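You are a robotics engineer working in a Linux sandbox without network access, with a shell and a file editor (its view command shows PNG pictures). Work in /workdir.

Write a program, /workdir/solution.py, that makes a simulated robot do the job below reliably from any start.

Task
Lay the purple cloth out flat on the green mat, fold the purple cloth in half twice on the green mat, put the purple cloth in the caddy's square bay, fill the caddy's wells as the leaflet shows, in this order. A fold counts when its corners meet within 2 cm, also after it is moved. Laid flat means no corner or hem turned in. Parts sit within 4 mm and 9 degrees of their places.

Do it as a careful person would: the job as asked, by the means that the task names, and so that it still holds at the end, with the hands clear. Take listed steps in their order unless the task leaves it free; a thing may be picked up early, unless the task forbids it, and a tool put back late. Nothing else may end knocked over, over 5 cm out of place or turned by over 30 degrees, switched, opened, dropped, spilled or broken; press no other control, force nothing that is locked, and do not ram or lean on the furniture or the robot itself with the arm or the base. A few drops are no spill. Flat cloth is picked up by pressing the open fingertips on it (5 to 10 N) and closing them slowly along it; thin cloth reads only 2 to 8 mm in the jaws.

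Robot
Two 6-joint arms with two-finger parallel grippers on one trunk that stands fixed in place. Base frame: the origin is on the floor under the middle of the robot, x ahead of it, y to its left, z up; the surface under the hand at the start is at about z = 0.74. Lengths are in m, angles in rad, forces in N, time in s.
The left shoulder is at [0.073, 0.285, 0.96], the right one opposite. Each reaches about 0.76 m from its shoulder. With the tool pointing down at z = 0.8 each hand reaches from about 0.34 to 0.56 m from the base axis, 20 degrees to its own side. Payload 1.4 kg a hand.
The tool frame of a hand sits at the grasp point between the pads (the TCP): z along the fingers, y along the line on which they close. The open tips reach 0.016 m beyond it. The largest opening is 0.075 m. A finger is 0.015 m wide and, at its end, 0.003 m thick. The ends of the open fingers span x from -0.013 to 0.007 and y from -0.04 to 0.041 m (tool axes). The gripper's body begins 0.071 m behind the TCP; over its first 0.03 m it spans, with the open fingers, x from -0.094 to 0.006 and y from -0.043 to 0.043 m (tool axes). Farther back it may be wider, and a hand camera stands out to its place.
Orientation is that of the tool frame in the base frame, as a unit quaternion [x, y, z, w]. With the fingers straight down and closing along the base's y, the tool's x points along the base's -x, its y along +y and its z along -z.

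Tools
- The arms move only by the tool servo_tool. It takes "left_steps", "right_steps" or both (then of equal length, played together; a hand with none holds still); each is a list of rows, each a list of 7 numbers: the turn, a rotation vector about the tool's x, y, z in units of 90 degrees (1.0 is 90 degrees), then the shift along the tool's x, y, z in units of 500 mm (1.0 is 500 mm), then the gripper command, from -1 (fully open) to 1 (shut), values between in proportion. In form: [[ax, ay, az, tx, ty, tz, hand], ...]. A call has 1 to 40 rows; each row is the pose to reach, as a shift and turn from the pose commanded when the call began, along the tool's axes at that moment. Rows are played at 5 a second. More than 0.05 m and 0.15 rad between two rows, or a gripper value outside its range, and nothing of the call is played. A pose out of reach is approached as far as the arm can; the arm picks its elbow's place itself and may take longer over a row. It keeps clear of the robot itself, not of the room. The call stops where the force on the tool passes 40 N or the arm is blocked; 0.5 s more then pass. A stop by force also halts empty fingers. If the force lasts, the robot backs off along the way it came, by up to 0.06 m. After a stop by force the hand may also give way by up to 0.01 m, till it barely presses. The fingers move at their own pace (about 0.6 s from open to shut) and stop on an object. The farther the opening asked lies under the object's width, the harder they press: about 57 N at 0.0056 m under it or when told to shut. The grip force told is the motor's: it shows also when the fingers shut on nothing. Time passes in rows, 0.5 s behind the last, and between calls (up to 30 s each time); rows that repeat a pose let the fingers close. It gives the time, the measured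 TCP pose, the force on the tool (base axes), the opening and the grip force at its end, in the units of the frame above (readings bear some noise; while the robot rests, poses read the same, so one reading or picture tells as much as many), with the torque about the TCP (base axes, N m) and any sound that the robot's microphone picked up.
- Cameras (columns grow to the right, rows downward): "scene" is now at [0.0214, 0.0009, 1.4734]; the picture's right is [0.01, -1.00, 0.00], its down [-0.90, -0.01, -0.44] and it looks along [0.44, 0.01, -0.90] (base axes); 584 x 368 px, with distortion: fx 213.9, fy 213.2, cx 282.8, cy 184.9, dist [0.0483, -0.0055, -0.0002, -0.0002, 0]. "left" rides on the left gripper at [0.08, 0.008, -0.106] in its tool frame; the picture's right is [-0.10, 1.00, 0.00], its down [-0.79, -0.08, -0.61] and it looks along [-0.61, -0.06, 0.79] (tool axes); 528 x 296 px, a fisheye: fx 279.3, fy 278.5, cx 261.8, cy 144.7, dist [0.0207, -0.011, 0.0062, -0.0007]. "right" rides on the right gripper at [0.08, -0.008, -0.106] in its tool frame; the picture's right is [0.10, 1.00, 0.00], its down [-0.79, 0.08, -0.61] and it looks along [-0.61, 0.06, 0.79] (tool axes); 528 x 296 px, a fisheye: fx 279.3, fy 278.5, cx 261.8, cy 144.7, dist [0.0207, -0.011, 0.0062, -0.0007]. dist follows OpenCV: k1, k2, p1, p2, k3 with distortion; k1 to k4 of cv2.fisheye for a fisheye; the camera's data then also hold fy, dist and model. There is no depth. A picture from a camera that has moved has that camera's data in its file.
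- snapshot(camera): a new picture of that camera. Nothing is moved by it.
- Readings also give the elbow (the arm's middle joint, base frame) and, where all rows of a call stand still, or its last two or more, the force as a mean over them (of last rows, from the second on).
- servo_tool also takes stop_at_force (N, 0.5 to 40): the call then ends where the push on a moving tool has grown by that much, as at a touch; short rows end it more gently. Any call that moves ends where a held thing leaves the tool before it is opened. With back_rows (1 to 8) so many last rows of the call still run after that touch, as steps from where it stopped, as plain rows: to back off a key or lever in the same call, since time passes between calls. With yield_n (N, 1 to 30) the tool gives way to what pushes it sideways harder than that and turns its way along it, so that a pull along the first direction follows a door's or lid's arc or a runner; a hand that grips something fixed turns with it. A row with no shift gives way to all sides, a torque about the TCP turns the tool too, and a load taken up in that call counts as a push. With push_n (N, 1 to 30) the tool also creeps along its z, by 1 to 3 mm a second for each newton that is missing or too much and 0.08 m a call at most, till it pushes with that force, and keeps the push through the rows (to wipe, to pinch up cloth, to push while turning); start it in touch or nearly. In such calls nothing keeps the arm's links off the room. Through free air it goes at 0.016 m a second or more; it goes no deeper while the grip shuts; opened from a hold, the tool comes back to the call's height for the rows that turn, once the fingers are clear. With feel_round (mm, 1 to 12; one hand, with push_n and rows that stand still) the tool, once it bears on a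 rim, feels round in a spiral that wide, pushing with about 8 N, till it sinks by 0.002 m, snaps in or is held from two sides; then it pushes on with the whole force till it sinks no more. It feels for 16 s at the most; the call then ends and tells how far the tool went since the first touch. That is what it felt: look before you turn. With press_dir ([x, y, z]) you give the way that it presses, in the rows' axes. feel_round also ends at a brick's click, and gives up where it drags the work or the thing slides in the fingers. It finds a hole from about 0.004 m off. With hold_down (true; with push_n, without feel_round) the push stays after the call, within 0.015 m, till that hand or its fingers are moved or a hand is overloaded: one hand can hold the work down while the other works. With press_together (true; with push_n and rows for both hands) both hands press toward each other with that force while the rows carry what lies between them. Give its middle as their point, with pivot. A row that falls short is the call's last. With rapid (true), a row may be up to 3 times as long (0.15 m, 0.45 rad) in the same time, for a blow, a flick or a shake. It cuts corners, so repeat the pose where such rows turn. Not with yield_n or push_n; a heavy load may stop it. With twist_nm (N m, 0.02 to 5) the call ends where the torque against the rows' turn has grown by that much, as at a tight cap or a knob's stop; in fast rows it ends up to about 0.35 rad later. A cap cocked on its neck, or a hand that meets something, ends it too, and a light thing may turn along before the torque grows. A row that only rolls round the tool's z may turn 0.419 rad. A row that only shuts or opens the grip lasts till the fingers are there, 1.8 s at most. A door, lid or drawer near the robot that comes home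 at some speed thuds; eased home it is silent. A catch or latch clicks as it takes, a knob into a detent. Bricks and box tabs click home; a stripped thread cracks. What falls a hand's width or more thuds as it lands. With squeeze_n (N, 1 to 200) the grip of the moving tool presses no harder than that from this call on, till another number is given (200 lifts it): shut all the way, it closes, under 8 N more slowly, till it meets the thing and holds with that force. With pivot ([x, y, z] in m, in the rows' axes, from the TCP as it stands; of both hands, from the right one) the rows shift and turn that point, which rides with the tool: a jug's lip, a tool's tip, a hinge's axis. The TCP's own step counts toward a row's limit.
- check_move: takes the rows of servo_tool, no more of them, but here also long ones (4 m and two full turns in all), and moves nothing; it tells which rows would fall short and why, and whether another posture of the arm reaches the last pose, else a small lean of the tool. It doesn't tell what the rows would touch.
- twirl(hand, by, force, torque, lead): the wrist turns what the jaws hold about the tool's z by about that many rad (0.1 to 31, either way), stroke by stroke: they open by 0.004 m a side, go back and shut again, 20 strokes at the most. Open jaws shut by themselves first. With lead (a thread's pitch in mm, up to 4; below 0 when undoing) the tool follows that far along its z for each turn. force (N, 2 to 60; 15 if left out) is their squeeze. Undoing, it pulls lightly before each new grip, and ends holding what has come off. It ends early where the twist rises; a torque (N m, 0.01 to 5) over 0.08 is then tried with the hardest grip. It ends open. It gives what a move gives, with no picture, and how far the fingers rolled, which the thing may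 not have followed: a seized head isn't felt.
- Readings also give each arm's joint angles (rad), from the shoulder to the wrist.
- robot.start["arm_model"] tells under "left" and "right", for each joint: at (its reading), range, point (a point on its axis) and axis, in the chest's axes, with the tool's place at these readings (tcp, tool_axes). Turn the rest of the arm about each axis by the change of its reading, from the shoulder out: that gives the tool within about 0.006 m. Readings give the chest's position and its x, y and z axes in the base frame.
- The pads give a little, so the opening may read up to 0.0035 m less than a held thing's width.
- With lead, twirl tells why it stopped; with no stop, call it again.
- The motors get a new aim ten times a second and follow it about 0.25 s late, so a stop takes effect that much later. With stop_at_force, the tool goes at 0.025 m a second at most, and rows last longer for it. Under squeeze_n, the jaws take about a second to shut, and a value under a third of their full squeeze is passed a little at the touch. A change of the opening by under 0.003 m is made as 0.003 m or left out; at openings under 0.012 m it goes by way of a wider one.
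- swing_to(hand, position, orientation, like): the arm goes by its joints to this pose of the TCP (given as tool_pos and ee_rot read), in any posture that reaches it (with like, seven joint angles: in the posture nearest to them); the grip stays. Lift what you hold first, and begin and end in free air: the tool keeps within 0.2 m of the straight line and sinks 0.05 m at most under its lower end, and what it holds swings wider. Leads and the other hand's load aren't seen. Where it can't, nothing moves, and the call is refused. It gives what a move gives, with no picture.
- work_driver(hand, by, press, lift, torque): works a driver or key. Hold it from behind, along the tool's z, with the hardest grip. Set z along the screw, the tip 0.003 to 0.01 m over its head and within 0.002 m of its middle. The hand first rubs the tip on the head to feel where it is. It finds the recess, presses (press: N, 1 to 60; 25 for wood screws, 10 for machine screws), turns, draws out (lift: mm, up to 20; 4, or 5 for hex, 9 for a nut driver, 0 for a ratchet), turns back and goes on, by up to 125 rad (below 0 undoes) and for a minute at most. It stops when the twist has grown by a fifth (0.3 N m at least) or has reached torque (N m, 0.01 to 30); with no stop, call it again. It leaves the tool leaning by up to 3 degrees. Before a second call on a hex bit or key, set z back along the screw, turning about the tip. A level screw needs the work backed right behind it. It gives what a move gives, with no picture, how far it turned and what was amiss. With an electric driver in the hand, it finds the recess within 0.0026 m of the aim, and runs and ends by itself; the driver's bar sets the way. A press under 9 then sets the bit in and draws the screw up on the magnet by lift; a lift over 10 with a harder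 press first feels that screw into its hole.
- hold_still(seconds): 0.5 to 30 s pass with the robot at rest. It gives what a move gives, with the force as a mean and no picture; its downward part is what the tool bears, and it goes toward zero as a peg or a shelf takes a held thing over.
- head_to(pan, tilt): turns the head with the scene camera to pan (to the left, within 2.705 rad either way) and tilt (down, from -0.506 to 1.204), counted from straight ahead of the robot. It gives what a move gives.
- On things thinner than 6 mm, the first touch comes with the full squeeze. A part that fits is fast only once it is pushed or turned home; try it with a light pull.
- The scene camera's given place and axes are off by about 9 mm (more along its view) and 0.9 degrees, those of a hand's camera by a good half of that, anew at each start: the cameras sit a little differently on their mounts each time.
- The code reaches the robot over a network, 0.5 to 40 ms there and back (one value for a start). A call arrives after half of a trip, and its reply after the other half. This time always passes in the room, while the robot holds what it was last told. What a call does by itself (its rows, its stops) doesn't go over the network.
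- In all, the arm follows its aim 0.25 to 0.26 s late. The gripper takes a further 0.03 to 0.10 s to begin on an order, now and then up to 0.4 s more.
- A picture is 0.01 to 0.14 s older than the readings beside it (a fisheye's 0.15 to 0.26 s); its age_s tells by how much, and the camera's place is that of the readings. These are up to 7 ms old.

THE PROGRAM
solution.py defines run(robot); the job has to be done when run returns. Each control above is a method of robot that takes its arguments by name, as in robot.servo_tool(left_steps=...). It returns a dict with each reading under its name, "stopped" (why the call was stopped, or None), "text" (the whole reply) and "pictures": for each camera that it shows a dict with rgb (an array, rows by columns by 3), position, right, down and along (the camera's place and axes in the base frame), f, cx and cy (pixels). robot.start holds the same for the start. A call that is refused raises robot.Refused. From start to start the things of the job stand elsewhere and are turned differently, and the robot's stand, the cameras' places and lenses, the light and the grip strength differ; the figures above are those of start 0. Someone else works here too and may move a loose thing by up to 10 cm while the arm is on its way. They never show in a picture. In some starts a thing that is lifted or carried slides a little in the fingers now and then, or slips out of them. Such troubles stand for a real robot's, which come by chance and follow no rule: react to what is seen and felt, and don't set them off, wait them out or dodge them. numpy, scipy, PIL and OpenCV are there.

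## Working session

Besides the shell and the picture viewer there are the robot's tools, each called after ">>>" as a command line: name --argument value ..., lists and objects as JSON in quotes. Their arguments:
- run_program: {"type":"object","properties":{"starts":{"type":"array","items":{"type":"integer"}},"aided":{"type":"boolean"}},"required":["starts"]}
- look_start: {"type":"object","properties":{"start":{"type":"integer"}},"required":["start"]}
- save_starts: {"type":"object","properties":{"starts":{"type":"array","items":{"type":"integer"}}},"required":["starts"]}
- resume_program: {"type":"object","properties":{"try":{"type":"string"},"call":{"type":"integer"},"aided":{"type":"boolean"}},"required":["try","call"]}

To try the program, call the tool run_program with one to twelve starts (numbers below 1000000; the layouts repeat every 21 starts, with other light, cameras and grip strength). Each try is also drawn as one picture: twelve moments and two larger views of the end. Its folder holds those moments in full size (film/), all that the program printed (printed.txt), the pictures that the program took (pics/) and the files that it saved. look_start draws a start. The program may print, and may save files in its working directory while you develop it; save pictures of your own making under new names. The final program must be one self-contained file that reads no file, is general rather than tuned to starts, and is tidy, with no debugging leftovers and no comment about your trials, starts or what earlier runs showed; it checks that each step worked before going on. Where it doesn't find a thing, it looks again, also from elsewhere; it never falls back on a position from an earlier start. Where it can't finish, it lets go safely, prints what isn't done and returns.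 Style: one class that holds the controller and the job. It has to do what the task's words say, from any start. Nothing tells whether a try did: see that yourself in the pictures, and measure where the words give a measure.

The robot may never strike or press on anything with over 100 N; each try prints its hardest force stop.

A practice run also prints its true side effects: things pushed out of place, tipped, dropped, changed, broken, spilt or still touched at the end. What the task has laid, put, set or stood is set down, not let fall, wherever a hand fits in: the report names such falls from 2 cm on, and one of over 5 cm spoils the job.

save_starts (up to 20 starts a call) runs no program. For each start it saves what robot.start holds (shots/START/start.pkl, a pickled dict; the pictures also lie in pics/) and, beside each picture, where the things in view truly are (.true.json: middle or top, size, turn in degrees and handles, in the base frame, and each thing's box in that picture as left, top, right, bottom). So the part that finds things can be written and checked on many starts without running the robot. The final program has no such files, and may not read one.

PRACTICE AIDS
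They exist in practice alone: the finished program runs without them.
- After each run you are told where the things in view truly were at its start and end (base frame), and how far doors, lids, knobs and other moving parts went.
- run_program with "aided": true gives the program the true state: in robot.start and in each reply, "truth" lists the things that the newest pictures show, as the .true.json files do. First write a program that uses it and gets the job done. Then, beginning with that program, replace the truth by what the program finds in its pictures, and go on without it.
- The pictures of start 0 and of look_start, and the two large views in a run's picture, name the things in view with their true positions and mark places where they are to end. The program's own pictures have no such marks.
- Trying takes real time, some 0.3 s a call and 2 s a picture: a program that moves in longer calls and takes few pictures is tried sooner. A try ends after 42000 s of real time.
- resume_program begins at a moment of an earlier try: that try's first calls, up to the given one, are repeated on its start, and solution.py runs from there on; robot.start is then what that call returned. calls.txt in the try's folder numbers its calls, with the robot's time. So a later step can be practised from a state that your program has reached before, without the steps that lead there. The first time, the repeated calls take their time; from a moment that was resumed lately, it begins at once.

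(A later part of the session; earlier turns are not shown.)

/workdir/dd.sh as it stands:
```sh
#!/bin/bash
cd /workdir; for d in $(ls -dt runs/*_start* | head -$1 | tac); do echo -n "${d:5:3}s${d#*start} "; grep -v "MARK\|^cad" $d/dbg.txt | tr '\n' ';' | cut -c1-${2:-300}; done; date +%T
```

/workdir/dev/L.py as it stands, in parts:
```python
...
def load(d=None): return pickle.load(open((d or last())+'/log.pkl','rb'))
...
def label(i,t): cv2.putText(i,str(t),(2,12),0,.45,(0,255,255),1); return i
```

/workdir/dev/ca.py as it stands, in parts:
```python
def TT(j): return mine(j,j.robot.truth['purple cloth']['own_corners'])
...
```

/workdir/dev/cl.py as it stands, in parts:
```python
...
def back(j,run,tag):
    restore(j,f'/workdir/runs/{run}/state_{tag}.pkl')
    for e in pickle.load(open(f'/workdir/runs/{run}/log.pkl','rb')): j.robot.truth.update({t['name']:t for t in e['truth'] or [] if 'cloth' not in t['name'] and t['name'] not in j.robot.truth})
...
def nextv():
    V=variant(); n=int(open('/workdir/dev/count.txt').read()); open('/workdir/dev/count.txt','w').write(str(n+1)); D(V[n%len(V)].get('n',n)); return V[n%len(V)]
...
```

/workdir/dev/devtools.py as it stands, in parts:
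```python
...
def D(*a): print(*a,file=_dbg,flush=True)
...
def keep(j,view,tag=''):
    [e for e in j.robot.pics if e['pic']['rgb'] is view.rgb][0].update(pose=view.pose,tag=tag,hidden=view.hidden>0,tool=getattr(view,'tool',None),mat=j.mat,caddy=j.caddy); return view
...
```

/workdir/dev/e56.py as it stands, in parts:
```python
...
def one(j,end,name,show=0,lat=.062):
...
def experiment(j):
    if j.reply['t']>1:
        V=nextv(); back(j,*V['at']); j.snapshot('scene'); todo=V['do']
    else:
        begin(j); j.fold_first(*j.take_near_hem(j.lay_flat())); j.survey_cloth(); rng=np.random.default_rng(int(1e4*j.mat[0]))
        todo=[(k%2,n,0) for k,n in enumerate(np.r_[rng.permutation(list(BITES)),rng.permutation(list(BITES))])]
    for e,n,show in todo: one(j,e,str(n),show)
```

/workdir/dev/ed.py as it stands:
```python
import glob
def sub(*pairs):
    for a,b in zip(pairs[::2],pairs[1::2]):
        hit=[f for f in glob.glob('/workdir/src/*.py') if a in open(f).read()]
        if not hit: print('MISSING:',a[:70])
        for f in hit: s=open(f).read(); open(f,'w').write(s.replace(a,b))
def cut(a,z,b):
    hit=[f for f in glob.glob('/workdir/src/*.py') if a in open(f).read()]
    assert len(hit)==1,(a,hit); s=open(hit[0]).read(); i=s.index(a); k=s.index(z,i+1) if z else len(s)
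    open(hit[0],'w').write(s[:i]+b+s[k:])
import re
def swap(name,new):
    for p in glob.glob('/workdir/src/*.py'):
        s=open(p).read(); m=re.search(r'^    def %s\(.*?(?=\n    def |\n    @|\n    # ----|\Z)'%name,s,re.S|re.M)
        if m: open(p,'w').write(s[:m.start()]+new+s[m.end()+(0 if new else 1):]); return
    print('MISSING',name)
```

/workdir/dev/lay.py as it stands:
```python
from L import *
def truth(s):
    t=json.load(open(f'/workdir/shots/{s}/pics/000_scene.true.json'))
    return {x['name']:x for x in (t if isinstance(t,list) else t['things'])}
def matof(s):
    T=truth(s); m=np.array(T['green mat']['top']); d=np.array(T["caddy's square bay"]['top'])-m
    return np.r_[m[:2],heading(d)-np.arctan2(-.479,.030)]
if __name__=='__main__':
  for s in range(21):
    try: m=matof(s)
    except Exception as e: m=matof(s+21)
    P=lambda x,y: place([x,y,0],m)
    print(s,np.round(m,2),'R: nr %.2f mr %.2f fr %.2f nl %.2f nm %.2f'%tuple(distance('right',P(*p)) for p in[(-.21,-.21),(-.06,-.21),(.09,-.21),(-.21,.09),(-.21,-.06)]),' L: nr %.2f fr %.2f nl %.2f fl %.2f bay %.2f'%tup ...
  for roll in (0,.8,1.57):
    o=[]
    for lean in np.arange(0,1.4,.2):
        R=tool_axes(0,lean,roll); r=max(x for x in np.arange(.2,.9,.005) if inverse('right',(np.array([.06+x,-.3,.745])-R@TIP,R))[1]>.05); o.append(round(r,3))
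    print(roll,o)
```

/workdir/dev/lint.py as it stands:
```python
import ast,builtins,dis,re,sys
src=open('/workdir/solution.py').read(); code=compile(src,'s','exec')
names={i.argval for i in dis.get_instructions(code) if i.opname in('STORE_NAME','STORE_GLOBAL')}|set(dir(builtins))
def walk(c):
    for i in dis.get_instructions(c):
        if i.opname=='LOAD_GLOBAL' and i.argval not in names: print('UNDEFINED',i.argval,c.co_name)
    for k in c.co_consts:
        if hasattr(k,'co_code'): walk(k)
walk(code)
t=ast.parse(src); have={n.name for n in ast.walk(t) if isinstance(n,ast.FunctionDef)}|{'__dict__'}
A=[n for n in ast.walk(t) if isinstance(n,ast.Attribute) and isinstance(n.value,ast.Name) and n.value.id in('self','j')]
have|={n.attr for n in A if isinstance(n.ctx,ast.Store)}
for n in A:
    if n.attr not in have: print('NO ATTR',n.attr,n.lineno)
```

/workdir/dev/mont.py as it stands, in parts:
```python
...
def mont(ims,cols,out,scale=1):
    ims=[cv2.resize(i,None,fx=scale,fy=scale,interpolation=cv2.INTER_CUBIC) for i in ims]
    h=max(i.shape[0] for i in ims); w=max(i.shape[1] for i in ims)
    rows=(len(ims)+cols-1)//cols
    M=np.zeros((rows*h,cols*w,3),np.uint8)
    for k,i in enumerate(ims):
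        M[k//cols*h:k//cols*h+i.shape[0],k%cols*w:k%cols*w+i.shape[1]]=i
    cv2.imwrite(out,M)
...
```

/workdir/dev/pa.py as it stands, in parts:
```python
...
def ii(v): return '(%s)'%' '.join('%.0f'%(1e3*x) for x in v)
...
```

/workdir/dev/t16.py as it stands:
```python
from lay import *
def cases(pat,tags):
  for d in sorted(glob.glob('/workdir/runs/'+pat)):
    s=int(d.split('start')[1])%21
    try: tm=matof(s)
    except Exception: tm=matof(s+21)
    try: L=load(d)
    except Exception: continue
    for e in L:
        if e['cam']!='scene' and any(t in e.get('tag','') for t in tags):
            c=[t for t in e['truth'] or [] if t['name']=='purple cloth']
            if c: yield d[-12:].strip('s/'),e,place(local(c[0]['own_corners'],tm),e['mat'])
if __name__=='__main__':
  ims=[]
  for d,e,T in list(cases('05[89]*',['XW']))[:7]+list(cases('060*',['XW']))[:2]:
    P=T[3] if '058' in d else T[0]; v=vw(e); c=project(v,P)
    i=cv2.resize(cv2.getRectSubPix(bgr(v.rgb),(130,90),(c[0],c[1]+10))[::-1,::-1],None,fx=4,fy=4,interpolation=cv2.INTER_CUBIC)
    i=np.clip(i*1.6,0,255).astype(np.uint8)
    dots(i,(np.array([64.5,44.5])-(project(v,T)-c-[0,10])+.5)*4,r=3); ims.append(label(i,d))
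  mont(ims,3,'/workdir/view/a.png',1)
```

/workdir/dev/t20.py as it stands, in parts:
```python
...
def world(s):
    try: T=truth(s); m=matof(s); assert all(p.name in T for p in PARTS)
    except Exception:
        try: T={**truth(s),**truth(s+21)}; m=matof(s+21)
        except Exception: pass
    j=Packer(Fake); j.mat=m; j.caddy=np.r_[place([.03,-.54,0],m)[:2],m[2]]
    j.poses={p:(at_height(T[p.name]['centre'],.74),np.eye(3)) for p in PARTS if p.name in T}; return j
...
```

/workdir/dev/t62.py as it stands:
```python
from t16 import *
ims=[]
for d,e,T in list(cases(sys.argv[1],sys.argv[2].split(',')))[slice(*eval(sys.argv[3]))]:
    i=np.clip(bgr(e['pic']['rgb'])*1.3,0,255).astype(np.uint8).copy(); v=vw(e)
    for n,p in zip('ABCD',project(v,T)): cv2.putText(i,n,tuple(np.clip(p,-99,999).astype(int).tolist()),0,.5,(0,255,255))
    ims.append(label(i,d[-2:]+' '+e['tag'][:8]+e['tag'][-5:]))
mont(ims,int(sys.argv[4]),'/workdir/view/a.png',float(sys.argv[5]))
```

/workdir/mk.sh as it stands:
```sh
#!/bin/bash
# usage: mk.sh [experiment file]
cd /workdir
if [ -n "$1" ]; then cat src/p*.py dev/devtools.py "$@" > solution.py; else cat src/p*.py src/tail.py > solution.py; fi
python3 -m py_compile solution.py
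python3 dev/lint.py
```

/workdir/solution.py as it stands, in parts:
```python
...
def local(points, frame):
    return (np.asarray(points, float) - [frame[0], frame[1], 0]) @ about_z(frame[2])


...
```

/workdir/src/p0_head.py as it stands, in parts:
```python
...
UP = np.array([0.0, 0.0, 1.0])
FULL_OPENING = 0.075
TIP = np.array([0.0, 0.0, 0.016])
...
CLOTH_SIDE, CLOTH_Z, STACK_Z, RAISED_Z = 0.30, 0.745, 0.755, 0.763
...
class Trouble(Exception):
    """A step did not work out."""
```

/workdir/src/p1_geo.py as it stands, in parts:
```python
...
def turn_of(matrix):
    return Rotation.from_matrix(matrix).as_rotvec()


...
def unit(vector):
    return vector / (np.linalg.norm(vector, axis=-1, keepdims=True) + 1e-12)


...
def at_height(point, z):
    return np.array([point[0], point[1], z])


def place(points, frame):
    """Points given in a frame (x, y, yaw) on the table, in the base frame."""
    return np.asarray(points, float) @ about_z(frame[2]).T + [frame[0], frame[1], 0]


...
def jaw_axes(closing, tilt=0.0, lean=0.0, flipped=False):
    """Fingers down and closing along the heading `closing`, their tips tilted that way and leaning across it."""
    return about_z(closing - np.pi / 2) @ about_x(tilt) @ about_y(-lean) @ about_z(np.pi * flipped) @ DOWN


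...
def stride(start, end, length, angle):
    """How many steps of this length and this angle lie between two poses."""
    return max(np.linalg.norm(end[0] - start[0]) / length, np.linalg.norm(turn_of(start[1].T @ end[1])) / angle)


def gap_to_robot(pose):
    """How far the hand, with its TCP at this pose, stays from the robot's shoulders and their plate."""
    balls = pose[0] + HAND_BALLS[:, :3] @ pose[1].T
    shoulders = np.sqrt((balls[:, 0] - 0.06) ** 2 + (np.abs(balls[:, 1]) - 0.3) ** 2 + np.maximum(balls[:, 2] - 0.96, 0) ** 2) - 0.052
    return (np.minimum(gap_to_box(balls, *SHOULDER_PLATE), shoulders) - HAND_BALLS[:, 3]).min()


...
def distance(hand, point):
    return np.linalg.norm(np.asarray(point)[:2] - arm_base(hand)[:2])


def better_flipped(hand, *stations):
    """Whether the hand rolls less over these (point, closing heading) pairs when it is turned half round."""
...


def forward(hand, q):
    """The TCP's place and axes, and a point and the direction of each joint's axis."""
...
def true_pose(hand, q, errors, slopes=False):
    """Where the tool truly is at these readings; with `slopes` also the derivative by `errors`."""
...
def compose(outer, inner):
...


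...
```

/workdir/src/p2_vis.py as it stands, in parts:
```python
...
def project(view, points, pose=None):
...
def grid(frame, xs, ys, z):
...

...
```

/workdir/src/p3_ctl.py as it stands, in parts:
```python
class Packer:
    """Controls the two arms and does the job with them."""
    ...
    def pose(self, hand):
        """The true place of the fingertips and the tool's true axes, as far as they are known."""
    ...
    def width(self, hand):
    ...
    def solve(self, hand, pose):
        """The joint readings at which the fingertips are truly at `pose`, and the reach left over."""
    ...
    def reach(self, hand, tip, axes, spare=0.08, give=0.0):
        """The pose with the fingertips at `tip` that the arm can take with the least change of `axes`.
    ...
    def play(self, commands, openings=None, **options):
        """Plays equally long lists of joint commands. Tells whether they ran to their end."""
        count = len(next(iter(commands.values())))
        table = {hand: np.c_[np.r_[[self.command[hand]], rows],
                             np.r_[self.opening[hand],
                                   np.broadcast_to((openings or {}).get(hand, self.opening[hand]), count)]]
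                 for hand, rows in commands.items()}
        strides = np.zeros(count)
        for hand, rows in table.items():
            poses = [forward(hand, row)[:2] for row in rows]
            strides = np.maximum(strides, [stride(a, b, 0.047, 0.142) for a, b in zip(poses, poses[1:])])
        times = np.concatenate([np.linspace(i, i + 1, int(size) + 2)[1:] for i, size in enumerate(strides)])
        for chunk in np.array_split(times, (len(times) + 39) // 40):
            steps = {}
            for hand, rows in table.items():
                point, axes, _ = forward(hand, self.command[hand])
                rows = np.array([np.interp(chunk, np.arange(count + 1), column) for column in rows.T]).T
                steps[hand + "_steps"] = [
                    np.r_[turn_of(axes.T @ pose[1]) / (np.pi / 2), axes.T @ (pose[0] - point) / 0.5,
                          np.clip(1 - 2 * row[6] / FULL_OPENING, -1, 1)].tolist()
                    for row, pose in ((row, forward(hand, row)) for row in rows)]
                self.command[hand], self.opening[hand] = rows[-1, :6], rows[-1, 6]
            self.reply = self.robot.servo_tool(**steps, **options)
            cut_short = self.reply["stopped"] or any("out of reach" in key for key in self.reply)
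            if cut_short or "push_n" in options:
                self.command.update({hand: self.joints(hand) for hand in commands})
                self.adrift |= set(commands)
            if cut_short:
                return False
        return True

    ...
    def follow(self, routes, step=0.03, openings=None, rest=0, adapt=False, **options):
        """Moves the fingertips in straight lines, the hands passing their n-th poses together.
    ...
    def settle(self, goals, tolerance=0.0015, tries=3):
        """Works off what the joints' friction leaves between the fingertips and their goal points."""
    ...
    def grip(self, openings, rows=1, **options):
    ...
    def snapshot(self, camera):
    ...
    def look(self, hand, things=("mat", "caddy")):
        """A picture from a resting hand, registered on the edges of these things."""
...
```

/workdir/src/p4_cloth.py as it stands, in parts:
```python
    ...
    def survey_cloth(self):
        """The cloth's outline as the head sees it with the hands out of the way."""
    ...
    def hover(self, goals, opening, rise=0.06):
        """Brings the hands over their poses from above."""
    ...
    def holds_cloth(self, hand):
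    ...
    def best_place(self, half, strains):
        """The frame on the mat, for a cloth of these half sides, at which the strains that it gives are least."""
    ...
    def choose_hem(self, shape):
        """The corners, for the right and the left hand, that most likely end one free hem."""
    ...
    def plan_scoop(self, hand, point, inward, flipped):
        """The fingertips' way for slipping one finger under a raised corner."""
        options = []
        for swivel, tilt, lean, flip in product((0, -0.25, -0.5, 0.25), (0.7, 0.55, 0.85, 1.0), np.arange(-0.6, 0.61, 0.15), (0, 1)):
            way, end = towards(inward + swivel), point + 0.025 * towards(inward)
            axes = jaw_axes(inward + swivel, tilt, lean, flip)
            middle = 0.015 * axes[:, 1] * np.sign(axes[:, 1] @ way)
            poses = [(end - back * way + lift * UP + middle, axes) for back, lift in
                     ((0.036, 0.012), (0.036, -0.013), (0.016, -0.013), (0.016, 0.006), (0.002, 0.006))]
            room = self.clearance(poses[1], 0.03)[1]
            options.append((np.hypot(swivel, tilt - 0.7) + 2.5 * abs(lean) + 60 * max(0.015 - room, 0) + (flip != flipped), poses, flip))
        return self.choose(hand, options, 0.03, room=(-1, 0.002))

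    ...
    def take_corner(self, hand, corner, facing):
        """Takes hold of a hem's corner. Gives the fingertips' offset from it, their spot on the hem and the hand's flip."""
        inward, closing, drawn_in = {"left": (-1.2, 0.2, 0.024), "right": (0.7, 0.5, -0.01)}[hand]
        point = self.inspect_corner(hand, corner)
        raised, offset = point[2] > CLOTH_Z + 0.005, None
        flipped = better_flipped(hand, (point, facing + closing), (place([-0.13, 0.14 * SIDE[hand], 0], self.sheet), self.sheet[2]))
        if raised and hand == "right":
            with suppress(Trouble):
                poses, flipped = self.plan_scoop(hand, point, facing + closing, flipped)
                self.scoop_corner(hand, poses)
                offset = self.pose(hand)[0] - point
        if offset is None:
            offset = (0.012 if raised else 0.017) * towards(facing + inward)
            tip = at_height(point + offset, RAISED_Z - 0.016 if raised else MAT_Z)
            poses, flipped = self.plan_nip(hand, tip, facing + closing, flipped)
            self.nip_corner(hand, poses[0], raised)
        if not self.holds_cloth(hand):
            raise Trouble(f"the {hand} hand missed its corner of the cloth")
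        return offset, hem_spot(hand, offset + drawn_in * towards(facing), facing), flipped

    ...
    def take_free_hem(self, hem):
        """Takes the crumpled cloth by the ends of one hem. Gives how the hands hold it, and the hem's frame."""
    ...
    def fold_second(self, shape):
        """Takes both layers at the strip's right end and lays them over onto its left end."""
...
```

```bash
cd /workdir && awk '{d=$2-p; if(d>5) printf "%s:%.1f:%s ",$1,d,$4; p=$2}' runs/137_start59/calls.txt; echo; awk '{d=$2-p; if(d>5) printf "%s:%.1f:%s ",$1,d,$4; p=$2}' runs/137_start57/calls.txt; echo; diff <(sed -n '/^class Packer/,/Filling the wells/p' runs/119_start59/solution.py) <(sed -n '/^class Packer/,/Filling the wells/p' runs/137_start59/solution.py) | grep '^[<>]' | cut -c1-110 | head -50; cd dev; python3 - <<'E'
from t16 import *
for d,e,T in cases('137_start59',['scoop']): print(e['n'],np.round(1e3*local(T[0],e['mat'])),e['reply']['left_gripper_width'],end=' | ')
E
```

```text
22:5.2:servo_tool 23:6.1:servo_tool 36:6.3:servo_tool 39:6.3:servo_tool 42:8.4:servo_tool 55:6.7:servo_tool 56:5.8:servo_tool 59:6.0:servo_tool 66:11.2:servo_tool 69:6.9:servo_tool 86:6.6:servo_tool 87:5.8:servo_tool 90:5.7:servo_tool 99:6.6:servo_tool 102:6.9:servo_tool 121:6.5:servo_tool 122:5.7:servo_tool 125:6.0:servo_tool 137:6.9:servo_tool 155:11.3:servo_tool 156:5.9:servo_tool 159:5.7:servo_tool 168:6.7:servo_tool 171:6.9:servo_tool 173:6.2:servo_tool 189:6.6:servo_tool 190:5.7:servo_tool 193:6.0:servo_tool 203:7.1:servo_tool 222:5.8:servo_tool 225:6.0:servo_tool 236:7.0:servo_tool 254:6.6:servo_tool 255:5.7:servo_tool 258:6.0:servo_tool 266:11.1:servo_tool 269:6.9:servo_tool 271:6.2:servo_tool 
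22:5.3:servo_tool 23:5.7:servo_tool 36:6.2:servo_tool 39:6.6:servo_tool 42:8.3:servo_tool 54:6.7:servo_tool 55:5.6:servo_tool 72:5.9:servo_tool 74:6.1:servo_tool 76:6.9:servo_tool 78:7.3:servo_tool 98:5.3:servo_tool 108:7.5:servo_tool 146:7.0:servo_tool 151:5.2:servo_tool 153:5.8:servo_tool 167:7.2:servo_tool 169:6.2:servo_tool 178:5.1:servo_tool 
<         It is followed by poses for the `onward` stations (point, closing, tilt), which keep the pinched edg
>         It is followed by poses for the `onward` stations (point, closing, tilt), which keep the pinched edg
<         for lean, swivel in product(np.arange(-0.8, 0.81, 0.05), (0, 0.15, -0.15, 0.3, -0.3)):
>         for lean, swivel, more in product(np.arange(-0.8, 0.81, 0.05), (0, 0.15, -0.15, 0.3, -0.3), (0, 0.2,
<             inner = at_height(edge + depth * towards(closing), MAT_Z + 0.005 * abs(axes[2, 0]) + tilt * (dep
>             inner = at_height(edge + depth * towards(closing), MAT_Z + 0.005 * abs(axes[2, 0]) + np.tan(tilt
<             poses += [(point, about_z(way) @ about_y(tilt - tilted) @ about_z(-closing) @ axes) for point, w
<             options.append((abs(lean - best_lean) + 1.5 * abs(swivel), poses))
<         return self.choose(hand, options, depth + OUTSIDE)[0]
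>             poses += [(point, about_z(way) @ about_y(tilt - tilted) @ jaw_axes(swivel, tilt, lean * (1 + sha
>                       for (point, way, tilted), share in zip(onward, np.linspace(0, more, len(onward)))]
>             options.append((abs(lean - best_lean) + 1.5 * (abs(swivel) + more), poses))
>         return self.choose(hand, options, (depth + OUTSIDE) / np.cos(tilt))[0]
<     def bite(self, goals, closing):
<         """Pins the cloth with the inner fingertips and slowly brings the outer ones up to them. Gives the p
>     def bite(self, goals, closing, lead=0.012):
>         """Pins the cloth with the inner fingertips and slowly brings the outer ones up to them. Gives the p
> 
>         The soft arms are led into the cloth by `lead`, so that the outer fingertips slide and the inner one
>         """
<                 commands[hand] = [inverse(hand, (point + share * slide * [1, 1, 0] + LEAD * towards(closing)
>                 commands[hand] = [inverse(hand, (point + share * slide * [1, 1, 0] + lead * towards(closing)
<         return [0.21 - run_up, 3 * (0.17 - run_up), 0.5 * abs(aside), distance("right", near["right"]) - 0.4
>         return [0.21 - run_up, 8 * (0.17 - run_up), 0.5 * abs(aside), distance("right", near["right"]) - 0.4
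<         return (min(*sides, *diagonals) > 0.915 * CLOTH_SIDE and shape.area > 0.9 * CLOTH_SIDE ** 2
>         # A corner under the robot's shoulder plate is seen cut off.
>         least = 0.915 if corners[:, 0].min() > 0.195 else 0.88
>         return (min(*sides, *diagonals) > least * CLOTH_SIDE and shape.area > 0.9 * CLOTH_SIDE ** 2
<         sheet, _, seen = cloth_box(self.draw_away(shape), self.sheet[2])
>         seen = cloth_box(self.draw_away(shape), self.sheet[2])[2]
<         hold = {hand: (spot + [np.interp(self.width(hand), (0.003, 0.0043), (0, 0.01)), 0.005, 0], flipped)
>         hold = {hand: (spot + [np.interp(self.width(hand), (0.003, 0.0043), (0, 0.01)), 0.009, 0], flipped)
<             self.hover({hand: (corner - 0.005 * towards(strip[2]), jaw_axes(closing, 0, 0, flipped))}, 0.034
>             self.hover({hand: (corner - 0.005 * towards(strip[2]), jaw_axes(closing, 0, 0, flipped))}, STRIP
<         start = self.bite({hand: self.plan_bite(hand, edge, closing, 0.034, 0.1, flipped)[0]}, closing)[hand
<         span = ends[0] - ends[1] - 2 * ((start - edge) @ way) * way - 0.003 * np.cross(way, UP)
>         start = self.bite({hand: self.plan_bite(hand, edge, closing, STRIP_BITE, 0.1, flipped)[0]}, closing,
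>         span = ends[0] - ends[1] + (0.008 - 2 * (start - edge) @ way) * way - 0.003 * np.cross(way, UP)
<         start = local(edge + 0.034 * towards(closing), bay)
>         start = local(edge + STACK_BITE * towards(closing), bay)
<             track = towing_track(start, closing - bay[2], [0, -0.042], 0.5)
<             heights = (-0.042, -0.02, 0.04, 0.14, 0.26), (0.77, 0.786, 0.8, 0.8, 0.772)
<         onward = [(place([x, y, np.interp(y, *heights)], bay), bay[2] + trailing, 0.3) for x, y, trailing in
<         pose, *route = self.plan_bite(hand, edge, closing, 0.034, 0.2, better_flipped(hand, (edge, closing),
<         self.hover({hand: pose}, 0.034 + OUTSIDE)
>             track = towing_track(start, closing - bay[2], [0, STACK_BITE - 0.078], 0.5 * (distance(hand, bay
>             heights = (-0.055, -0.025, 0.04, 0.14, 0.26), (0.77, 0.786, 0.8, 0.8, 0.772)
>         onward = [(place([x, y, np.interp(y, *heights)], bay), bay[2] + trailing, STACK_TILT + 0.1) for x, y
>         pose, *route = self.plan_bite(hand, edge, closing, STACK_BITE, STACK_TILT, better_flipped(hand, (edg
>         self.hover({hand: pose}, (STACK_BITE + OUTSIDE) / np.cos(STACK_TILT))
62 [  40. -347.  762.] 0.0068 | 93 [  39. -347.  767.] 0.0032 | 128 [  39. -346.  767.] 0.003 | 162 [  39. -346.  768.] 0.0034 | 196 [  40. -346.  769.] 0.0027 | 228 [  40. -346.  769.] 0.0025 | 261 [  40. -346.  769.] 0.0034 | 
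```

```bash
cd /workdir && ls runs/137_start59/state* | head -3 | tr '\n' ' '; ls runs/137_start59/state_4*; cat > dev/e57.py <<'E'
def shot(j,h,tag):
    j.reply=j.robot.hold_still(seconds=.5); v=j.snapshot(h); v.hidden=np.zeros(1); v.pose=compose(true_pose(h,v.joints,j.errors[h]),j.mount[h]); keep(j,v,'XB'+tag)
    t,R=j.pose(h); D(tag,'w%.1f'%(1e3*j.width(h)),ii((TT(j)[0]-t)@R))
def sc(self,hand,poses):
    self.hover({hand: poses[0]}, 0.03, rise=0.03); self.look(hand)
    self.follow({hand: poses[:1]}, 0.012); self.settle({hand: poses[0][0]}, 0.002)
    for k in range(1,5): self.follow({hand: poses[k:k+1]}, 0.006); shot(self,hand,str(k))
    self.grip({hand: 0.0}, 4, squeeze_n=200); D(self.reply['text'][:200]); shot(self,hand,'g')
Packer.scoop_corner=sc
def experiment(j):
    V=nextv(); back(j,*V['at']); j.take_free_hem(j.choose_hem(j.survey_cloth()))
E
N=$(ls runs/137_start59/state_4* | sed 's/.*_//; s/.pkl//'); echo "[dict(at=('137_start59',$N))]" > dev/variant.txt; ./mk.sh dev/cl.py dev/pa.py dev/ca.py dev/e57.py
```

```text
runs/137_start59/state_108.pkl runs/137_start59/state_143.pkl runs/137_start59/state_177.pkl runs/137_start59/state_43.pkl
```

>>> resume_program --try "137_start59" --call 43 --aided true

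```text
start 59: the program ran to its end; ended at 138 s after 44 calls; force stops 0; side effects: pk cloth is still touched; picture: runs/141_start59/film.png
truly, at the start (base frame, m): purple cloth middle [0.489, 0.094, 0.749], its own corners [[0.573, 0.027, 0.762], [0.317, 0.157, 0.766], [0.371, 0.142, 0.748], [0.659, 0.109, 0.743]], 43% lying open; green mat top [0.574, 0.376, 0.741], turned -97.0 degrees; caddy's square bay top [0.547, -0.103, 0.745], turned -97.0 degrees; wax tin middle [0.394, -0.046, 0.76], turned 115.0 degrees; chrome paste tin middle [0.305, -0.215, 0.76], turned 105.0 degrees; alloy polish bottle middle [0.362, -0.145, 0.782], turned 16.0 degrees; touch-up paint bottle middle [0.297, -0.124, 0.77], turned 53.0 degrees; visor spray bottle middle [0.376, -0.301, 0.785], turned -156.0 degrees; saddle soap bottle middle [0.306, -0.041, 0.78], turned -69.0 degrees; spoke brush middle [0.387, -0.24, 0.777], turned -69.0 degrees; caddy middle [0.54, -0.163, 0.755], turned -97.0 degrees
truly, at the end (base frame, m): purple cloth middle [0.035, 0.714, 1.06], its own corners [[0.028, 0.65, 1.018], [0.053, 0.676, 1.214], [0.039, 0.664, 0.966], [0.045, 0.75, 0.871]], 13% lying open
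```

```bash
cd /workdir && ./dd.sh 1 1200; cd dev; python3 t62.py '141_*' XB 0,12 3 .7
```

```text
141s59 8;1 w30.4 (11 -1 1);2 w30.4 (12 9 -17);3 w30.4 (4 10 -7);4 w30.4 (1 5 -3);t: 125.7;left_tool_pos: [0.3232, 0.1581, 0.7602];left_ee_rot: [0.145, 0.989, -0.004, -0.03];left_force: [1.8, -0.5, 1.0];left_mean force: [1.29, -0.18, 0.5];left_wrist_torque: [0.0, 0.01, -0.02];left_;g w0.0 (-3 -2 2);EXC Trouble('the right hand missed its corner of the cloth') ['experiment:2104', 'take_free_hem:1478', 'take_corner:1455'];
17:43:56
```

View /workdir/view/a.png

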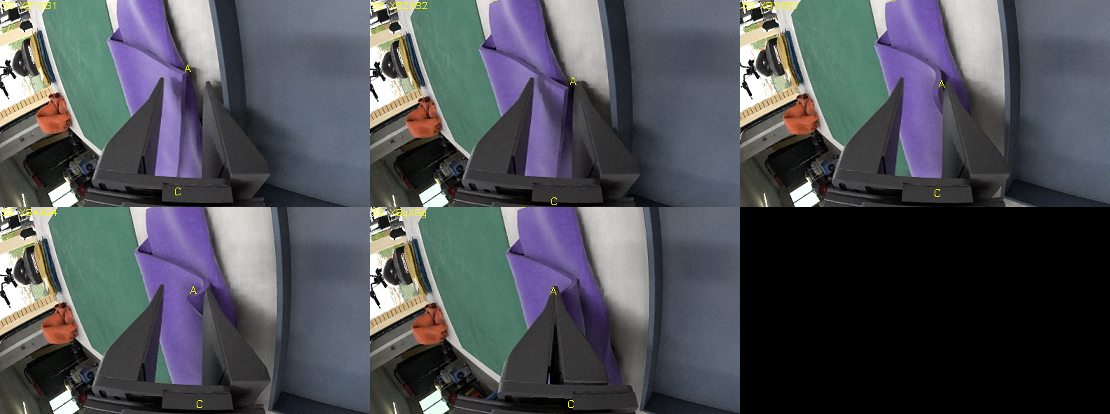

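```bash
cd /workdir && cat > dev/e57.py <<'E'
def shot(j,h,tag):
    j.reply=j.robot.hold_still(seconds=.5); v=j.snapshot(h); v.hidden=np.zeros(1); v.pose=compose(true_pose(h,v.joints,j.errors[h]),j.mount[h]); keep(j,v,'XB'+tag)
    t,R=j.pose(h); D(tag,'w%.1f'%(1e3*j.width(h)),ii((TT(j)[0]-t)@R))
def sc(self,hand,poses):
    self.hover({hand: poses[0]}, 0.03, rise=0.03); self.look(hand); A0=TT(self)[0]; R=poses[0][1]; way=unit(poses[2][0]-poses[1][0])
    for more,last,up in VV['do']:
        self.snapshot(hand); s=(TT(self)[0]-A0)*[1,1,0]; P=[(p+s+e*way/1e3+z*UP/1e3,R) for (p,_),e,z in zip(poses,(0,0,more,more,last),(0,0,0,up,up))]
        self.follow({hand: P[:1]}, 0.012); self.settle({hand: P[0][0]}, 0.002)
        self.follow({hand: P[1:3]}, 0.006); shot(self,hand,'in'); self.follow({hand: P[3:]}, 0.006)
        self.grip({hand: 0.0}, 4, squeeze_n=200); shot(self,hand,'g%d %d %d'%(more,last,up))
        self.grip({hand:.03},2); self.follow({hand:[(P[-1][0]-.035*way,R)]},.012)
    raise Trouble('end')
Packer.scoop_corner=sc
def experiment(j):
    global VV
    VV=nextv(); back(j,*VV['at']); j.take_free_hem(j.choose_hem(j.survey_cloth()))
E
echo "[dict(at=('137_start59',43),do=[(7,0,-4),(7,0,-4),(11,2,-4),(7,-5,-4),(11,-3,-8),(0,0,0)])]" > dev/variant.txt; ./mk.sh dev/cl.py dev/pa.py dev/ca.py dev/e57.py
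```

```text
UNDEFINED VV sc
UNDEFINED VV experiment
```

>>> resume_program --try "137_start59" --call 43 --aided true

```text
start 59: the program ran to its end; ended at 212 s after 104 calls; force stops 0; side effects: pk cloth is still touched; picture: runs/142_start59/film.png
truly, at the start (base frame, m): purple cloth middle [0.489, 0.094, 0.749], its own corners [[0.573, 0.027, 0.762], [0.317, 0.157, 0.766], [0.371, 0.142, 0.748], [0.659, 0.109, 0.743]], 43% lying open; green mat top [0.574, 0.376, 0.741], turned -97.0 degrees; caddy's square bay top [0.547, -0.103, 0.745], turned -97.0 degrees; wax tin middle [0.394, -0.046, 0.76], turned 115.0 degrees; chrome paste tin middle [0.305, -0.215, 0.76], turned 105.0 degrees; alloy polish bottle middle [0.362, -0.145, 0.782], turned 16.0 degrees; touch-up paint bottle middle [0.297, -0.124, 0.77], turned 53.0 degrees; visor spray bottle middle [0.376, -0.301, 0.785], turned -156.0 degrees; saddle soap bottle middle [0.306, -0.041, 0.78], turned -69.0 degrees; spoke brush middle [0.387, -0.24, 0.777], turned -69.0 degrees; caddy middle [0.54, -0.163, 0.755], turned -97.0 degrees
truly, at the end (base frame, m): purple cloth middle [0.618, -0.344, 0.928], its own corners [[0.639, -0.335, 1.051], [0.541, -0.31, 0.78], [0.543, -0.357, 0.84], [0.734, -0.355, 0.957]], 16% lying open; green mat top [0.574, 0.376, 0.741], turned -97.0 degrees; caddy's square bay top [0.547, -0.103, 0.745], turned -97.0 degrees; caddy middle [0.54, -0.163, 0.755], turned -97.0 degrees; polishing kit leaflet middle [0.814, -0.113, 0.873], turned -97.0 degrees
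```

```bash
cd /workdir && ./dd.sh 1 700
```

```text
142s59 9;in w30.4 (13 12 -14);g7 0 -4 w2.5 (9 2 -15);in w29.5 (13 13 -18);g7 0 -4 w2.5 (2 2 -16);in w29.5 (15 10 -19);g11 2 -4 w2.6 (8 2 -16);in w29.6 (13 10 -21);g7 -5 -4 w2.7 (10 2 -19);in w29.6 (12 10 -23);g11 -3 -8 w3.6 (9 3 -22);in w29.6 (14 9 -17);g0 0 0 w2.3 (-2 2 -1);!100 11l held thing left to;
17:59:19
```

```bash
cd /workdir/dev && python3 - <<'E'
from ed import *
sub('((0.036, 0.012), (0.036, -0.013), (0.016, -0.013), (0.016, 0.006), (0.002, 0.006))]','((0.036, 0.012), (0.036, -0.013), (0.008, -0.013), (0.006, 0.001))]',
'''        raised, offset = point[2] > CLOTH_Z + 0.005, None
''','''        raised = point[2] > CLOTH_Z + 0.005
''','        if offset is None:\n','        if not self.holds_cloth(hand):\n')
cut('        strides = np.zeros(count)\n','            self.reply = self.robot.servo_tool','''
        def rows_at(hand, times):
            rows = np.array([np.interp(times, np.arange(count + 1), column) for column in table[hand].T]).T
            return rows, [forward(hand, row)[:2] for row in rows]

        times = np.arange(count + 1.0)
        for limits in ((0.045, 0.136), (0.049, 0.147), (0.049, 0.147)):
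            sizes = np.max([[stride(a, b, *limits) for a, b in zip(poses, poses[1:])]
                            for _, poses in (rows_at(hand, times) for hand in table)], 0)
            times = np.concatenate([[0]] + [np.linspace(a, b, int(size) + 2)[1:] for a, b, size in zip(times, times[1:], sizes)])
        for chunk in np.array_split(times[1:], (len(times) + 38) // 40):
            steps = {}
            for hand in table:
                (point, axes, _), (rows, poses) = forward(hand, self.command[hand]), rows_at(hand, chunk)
                steps[hand + "_steps"] = [np.r_[turn_of(axes.T @ pose[1]) / (np.pi / 2), axes.T @ (pose[0] - point) / 0.5,
                                                np.clip(1 - 2 * row[6] / FULL_OPENING, -1, 1)].tolist() for row, pose in zip(rows, poses)]
                self.command[hand], self.opening[hand] = rows[-1, :6], rows[-1, 6]
''')
sub('((0.045, 0.136), (0.049','((0.047, 0.142), (0.049')
E
cd ..; ./mk.sh dev/cl.py dev/pa.py dev/ca.py dev/e56.py; grep -n "def inverse" -A28 src/p1_geo.py; grep -n "def stride" -A4 src/p1_geo.py;  grep -n "def gap_to_robot" -A8 src/p*.py; grep -n "def better_flipped" -A10 src/p1_geo.py; python3 - <<'E'
import numpy as np,pickle
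np.set_printoptions(precision=3,suppress=True,linewidth=200)
L=np.load('/workdir/runs/137_start63/lag.npy'); L=L[L[:,0]>0]; k=np.where(L[:,-1]<.8)[0][-1]
for x in L[k-4:k+2]: print(int(x[1]),x[8:14],'lag',(1e3*(x[2:8]-x[8:14])).round(),'F',x[14:17],x[17:])
E
```

```text
150:def inverse(hand, pose):
151-    """Joint angles for a pose, and how far (rad) they stay inside the arm's reach."""
152-    side, forearm = SIDE[hand], np.linalg.norm(FOREARM)
153-    wrist = pose[0] - pose[1] @ WRIST_TO_TCP - arm_base(hand)
154-    swing = heading(wrist)
155-    m = about_z(-swing) @ pose[1] @ DOWN
156-    pitch, yaw, roll = np.arctan2(m[0, 2], m[2, 2]), np.arcsin(-m[1, 2]), np.arctan2(m[1, 0], m[1, 1])
157-    out = np.hypot(wrist[0], wrist[1]) - 0.02 + WRIST_DROP * np.sin(pitch)
158-    up = wrist[2] + WRIST_DROP * np.cos(pitch)
159-    span = np.hypot(out, up)
160-    bend = np.arccos(np.clip((span ** 2 - UPPER_ARM ** 2 - forearm ** 2) / (2 * UPPER_ARM * forearm), -1, 1))
161-    shoulder = np.arctan2(out, up) - np.arctan2(forearm * np.sin(bend), UPPER_ARM + forearm * np.cos(bend))
162-    elbow = bend + np.arctan2(FOREARM[2], FOREARM[0])
163-    q = np.array([-side * swing, shoulder, elbow, pitch + np.pi - shoulder - elbow,
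164-                  side * yaw + np.pi / 2, side * roll])
165-    return q, min((q - JOINT_RANGE[:, 0]).min(), (JOINT_RANGE[:, 1] - q).min(),
166-                  10 * (UPPER_ARM + forearm - span), 10 * gap_to_robot(pose))
167-
168-
169-def true_pose(hand, q, errors, slopes=False):
170-    """Where the tool truly is at these readings; with `slopes` also the derivative by `errors`."""
171-    point, axes, joints = forward(hand, q)
172-    masses = [(1.2, (joints[1][0] + joints[2][0]) / 2), (1.0, (joints[2][0] + joints[3][0]) / 2),
173-              (0.4, joints[4][0]), (0.9, point + axes @ [-0.04, 0, -0.11])]
174-    load = np.zeros(6)
175-    for j in range(1, 5):
176-        lever = sum(mass * (middle - joints[j][0]) for mass, middle in masses[j - 1:])
177-        load[j] = 9.8 * (lever[0] * joints[j][1][1] - lever[1] * joints[j][1][0])
178-    point, axes, joints = forward(hand, q + errors[:6] + load * np.r_[0, errors[6:10], 0])
99:def stride(start, end, length, angle):
100-    """How many steps of this length and this angle lie between two poses."""
101-    return max(np.linalg.norm(end[0] - start[0]) / length, np.linalg.norm(turn_of(start[1].T @ end[1])) / angle)
102-
103-
src/p1_geo.py:104:def gap_to_robot(pose):
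src/p1_geo.py-105-    """How far the hand, with its TCP at this pose, stays from the robot's shoulders and their plate."""
src/p1_geo.py-106-    balls = pose[0] + HAND_BALLS[:, :3] @ pose[1].T
src/p1_geo.py-107-    shoulders = np.sqrt((balls[:, 0] - 0.06) ** 2 + (np.abs(balls[:, 1]) - 0.3) ** 2 + np.maximum(balls[:, 2] - 0.96, 0) ** 2) - 0.052
src/p1_geo.py-108-    return (np.minimum(gap_to_box(balls, *SHOULDER_PLATE), shoulders) - HAND_BALLS[:, 3]).min()
src/p1_geo.py-109-
src/p1_geo.py-110-
src/p1_geo.py-111-def arm_base(hand):
src/p1_geo.py-112-    return np.array([0.06, 0.3 * SIDE[hand], 0.96])
123:def better_flipped(hand, *stations):
124-    """Whether the hand rolls less over these (point, closing heading) pairs when it is turned half round."""
125-    rolls = np.unwrap([closing - np.pi / 2 - bearing(hand, point) for point, closing in stations])
126-    return abs(wrap((rolls.min() + rolls.max()) / 2)) > np.pi / 2
127-
128-
129-def forward(hand, q):
130-    """The TCP's place and axes, and a point and the direction of each joint's axis."""
131-    side, base = SIDE[hand], arm_base(hand)
132-    axes = about_z(-side * q[0])
133-    point = base + axes @ [0.02, 0, 0]
2 [0.552 0.949 1.321 0.93  1.634 0.806] lag [ -1.  26.  13. -17.   8.  -0.] F [ 0.5 -0.7  4.2] [0.403 0.064 0.762]
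1 [0.553 0.951 1.321 0.929 1.634 0.806] lag [ -2.  33.  15. -27.   8.  -0.] F [-1.1  0.4  6.2] [0.403 0.063 0.762]
1 [0.552 0.951 1.321 0.929 1.634 0.806] lag [ -1.  39.  16. -34.   8.  -0.] F [ 0.4 -1.7  6.3] [0.403 0.064 0.761]
1 [0.552 0.951 1.321 0.927 1.634 0.806] lag [ -1.  45.  17. -39.   8.  -0.] F [-0.5 -1.4  7.7] [0.403 0.064 0.761]
8 [0.503 0.848 1.504 0.771 1.602 0.761] lag [-18.  49.  34.  11.  46. -22.] F [ 1.7 -3.9 10.5] [0.404 0.082 0.763]
9 [0.312 0.436 1.703 0.974 1.534 0.567] lag [ -1. -14.   3.   2. -17.  -5.] F [ 1.5 -0.3 -0.6] [0.374 0.167 0.878]
```

```bash
cd /workdir/dev && cat > t65.py <<'E'
from t20 import *
np.set_printoptions(precision=2,suppress=True)
for s in range(21):
    j=world(s); st=j.best_place([.085,.155],j.strip_strains); h='left'; c=st[2]+np.pi/2; a=place([-.015,-.12,.745],st); b=place([-.018,.128,.745],st)
    fl=better_flipped(h,(a,c),(b,c)); o=[]; Q=[]
    for sh,z,t in ((0.31,0.118,-0.05),(0.55,0.134,-0.4),(0.8,0.1,-0.85),(0.97,0.052,-1.1),(1.04,0.018,-1.1)):
        P=a+sh*(b-a)+z*UP,jaw_axes(c,t,0,fl); R=j.reach(h,*P,give=.03); Q.append(j.solve(h,R)[0]); o.append('%.2f'%np.linalg.norm(turn_of(R[1]@P[1].T)))
    print(s,int(fl),*o,Q[-1],'gap%.0f'%(1e3*gap_to_robot((R[0]-R[1]@TIP,R[1]))),'dR%.2f dL%.2f'%(distance('right',place([0,0,0],st)),distance('left',a)),'y%.0f'%(1e3*local(at_height(st,0),j.mat)[1]))
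E
python3 t65.py; grep -c . ../runs/137_start63/printed.txt; sed -n 121,125p ../runs/137_start63/calls.txt | tr '\n' ' '; ls ../runs/137_start63/film | tr '\n' ' '
```

```text
0 0 0.00 0.00 0.00 0.00 0.00 [-0.63  0.98  1.77  1.04  0.6  -0.74] gap41 dR0.60 dL0.40 y11
1 0 0.00 0.00 0.00 0.00 0.00 [-0.39  0.91  1.9   0.83  0.54 -0.56] gap58 dR0.53 dL0.43 y44
2 0 0.00 0.00 0.00 0.18 0.18 [-0.57  1.3   0.93  1.44  0.65 -0.73] gap165 dR0.69 dL0.42 y-44
3 0 0.00 0.10 0.28 0.46 0.50 [-0.52  1.38  0.63  1.24  0.66 -0.45] gap230 dR0.74 dL0.46 y-44
4 0 0.00 0.12 0.40 0.62 0.66 [-0.57  1.34  0.65  1.21  0.74 -0.53] gap234 dR0.76 dL0.42 y-44
5 0 0.00 0.00 0.00 0.00 0.00 [-0.71  1.16  1.37  1.35  0.66 -0.86] gap88 dR0.66 dL0.39 y-44
6 0 0.00 0.00 0.00 0.00 0.00 [-0.33  1.05  1.58  1.13  0.59 -0.71] gap104 dR0.53 dL0.42 y44
7 0 0.00 0.00 0.00 0.06 0.06 [-0.85  1.19  1.26  1.45  0.73 -0.94] gap102 dR0.70 dL0.36 y-44
8 0 0.00 0.00 0.18 0.38 0.40 [-0.79  1.23  0.97  1.42  0.81 -0.86] gap164 dR0.74 dL0.33 y-44
9 0 0.00 0.00 0.00 0.04 0.04 [-0.94  1.2   1.27  1.45  0.72 -0.93] gap100 dR0.73 dL0.36 y-33
10 0 0.00 0.00 0.18 0.36 0.36 [-0.67  1.34  0.77  1.46  0.72 -0.74] gap183 dR0.73 dL0.39 y-44
11 0 0.00 0.00 0.00 0.00 0.00 [-0.31  1.03  1.58  0.89  0.51 -0.4 ] gap131 dR0.57 dL0.49 y44
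12 0 0.00 0.00 0.00 0.00 0.00 [-0.3   1.05  1.58  1.07  0.56 -0.63] gap113 dR0.53 dL0.44 y44
13 0 0.00 0.00 0.00 0.00 0.00 [-0.28  0.89  1.91  0.62  0.49 -0.31] gap86 dR0.52 dL0.48 y44
14 0 0.00 0.00 0.08 0.26 0.28 [-0.63  1.31  0.88  1.4   0.67 -0.69] gap173 dR0.72 dL0.42 y-44
15 0 0.00 0.08 0.30 0.48 0.52 [-0.58  1.38  0.63  1.29  0.69 -0.52] gap222 dR0.75 dL0.44 y-44
16 0 0.00 0.00 0.00 0.00 0.00 [-0.41  1.01  1.66  0.98  0.54 -0.57] gap98 dR0.57 dL0.45 y44
17 0 0.00 0.04 0.32 0.50 0.54 [-0.67  1.35  0.66  1.35  0.74 -0.64] gap209 dR0.77 dL0.40 y-44
18 0 0.00 0.00 0.00 0.00 0.00 [-0.47  0.99  1.74  1.05  0.6  -0.73] gap64 dR0.55 dL0.40 y44
19 0 0.00 0.00 0.00 0.00 0.00 [-0.9   1.12  1.47  1.3   0.66 -0.86] gap70 dR0.70 dL0.38 y-33
20 0 0.00 0.00 0.00 0.00 0.00 [-0.38  0.92  1.85  0.74  0.51 -0.4 ] gap83 dR0.56 dL0.47 y44
0
121 205.9 s hold_still 122 206.0 s snapshot 123 209.6 s servo_tool 124 210.3 s servo_tool 125 211.1 s servo_tool 00_0s.png 01_18s.png 02_46s.png 03_62s.png 04_82s.png 05_105s.png 06_139s.png 07_169s.png 08_205s.png 09_221s.png 10_230s.png 11_242s.png 
```

```bash
cd /workdir && python3 - <<'E'
p='dev/devtools.py'; s=open(p).read()
s=s.replace("            return r\n        return f","            if 'blocked' in (r.get('stopped') or ''): D(r['stopped'],r['left_force'],r['right_force'],r['left_tool_pos'],r['left_joint angles'],s.job.command['left'])\n            return r\n        return f",1); open(p,'w').write(s)
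p='dev/e56.py'; s=open(p).read()
s=s.replace("    for e,n,show in todo: one(j,e,str(n),show)","    for e,n,show in todo:\n        try: one(j,e,str(n),show)\n        except (Trouble,IndexError) as t: D(t)\n    j.fold_second(j.survey_cloth()); j.survey_cloth()"); open(p,'w').write(s)
E
./mk.sh dev/cl.py dev/pa.py dev/ca.py dev/e56.py; cd dev; cat > t66.py <<'E'
from t16 import *
ims=[]
for d,e,T in cases(sys.argv[1],['XBay']):
    v=vw(e); P=project(v,grid(e['caddy'],np.arange(.12,-.12,-.0008),np.arange(.19,-.05,-.0008),.76)).astype(np.float32)
    i=cv2.remap(np.clip(bgr(e['pic']['rgb'])*1.5,0,255).astype(np.uint8),P[...,0],P[...,1],1)
    ims.append(label(i,d[-3:]))
mont(ims,int(sys.argv[2]),'/workdir/view/a.png',float(sys.argv[3]))
E
python3 t66.py '137_*' 4 1
```

```text
(no output)
```

View /workdir/view/a.png

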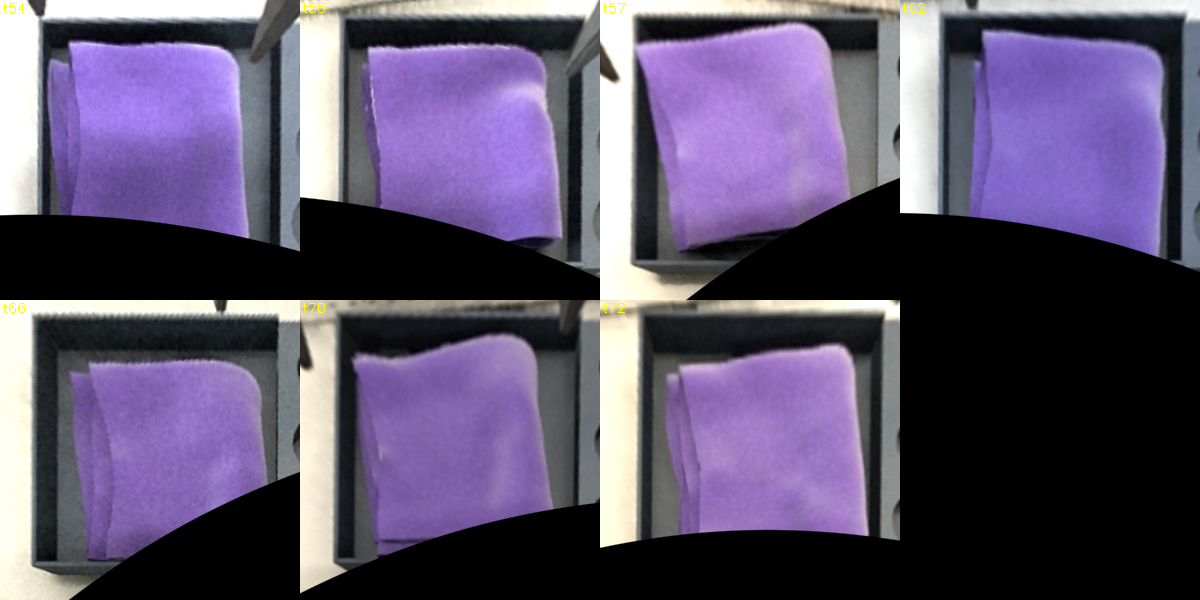

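```bash
cd /workdir && sed -i 's/STACK_BITE - 0.078/STACK_BITE - 0.089/' src/p4_cloth.py && ./mk.sh dev/cl.py dev/pa.py dev/ca.py dev/e56.py && tail -8 solution.py | cut -c1-150
```

```text
        V=nextv(); back(j,*V['at']); j.snapshot('scene'); todo=V['do']
    else:
        begin(j); j.fold_first(*j.take_near_hem(j.lay_flat())); j.survey_cloth(); rng=np.random.default_rng(int(1e4*j.mat[0]))
        todo=[(k%2,n,0) for k,n in enumerate(np.r_[rng.permutation(list(BITES)),rng.permutation(list(BITES))])]
    for e,n,show in todo:
        try: one(j,e,str(n),show)
        except (Trouble,IndexError) as t: D(t)
    j.fold_second(j.survey_cloth()); j.survey_cloth()
```

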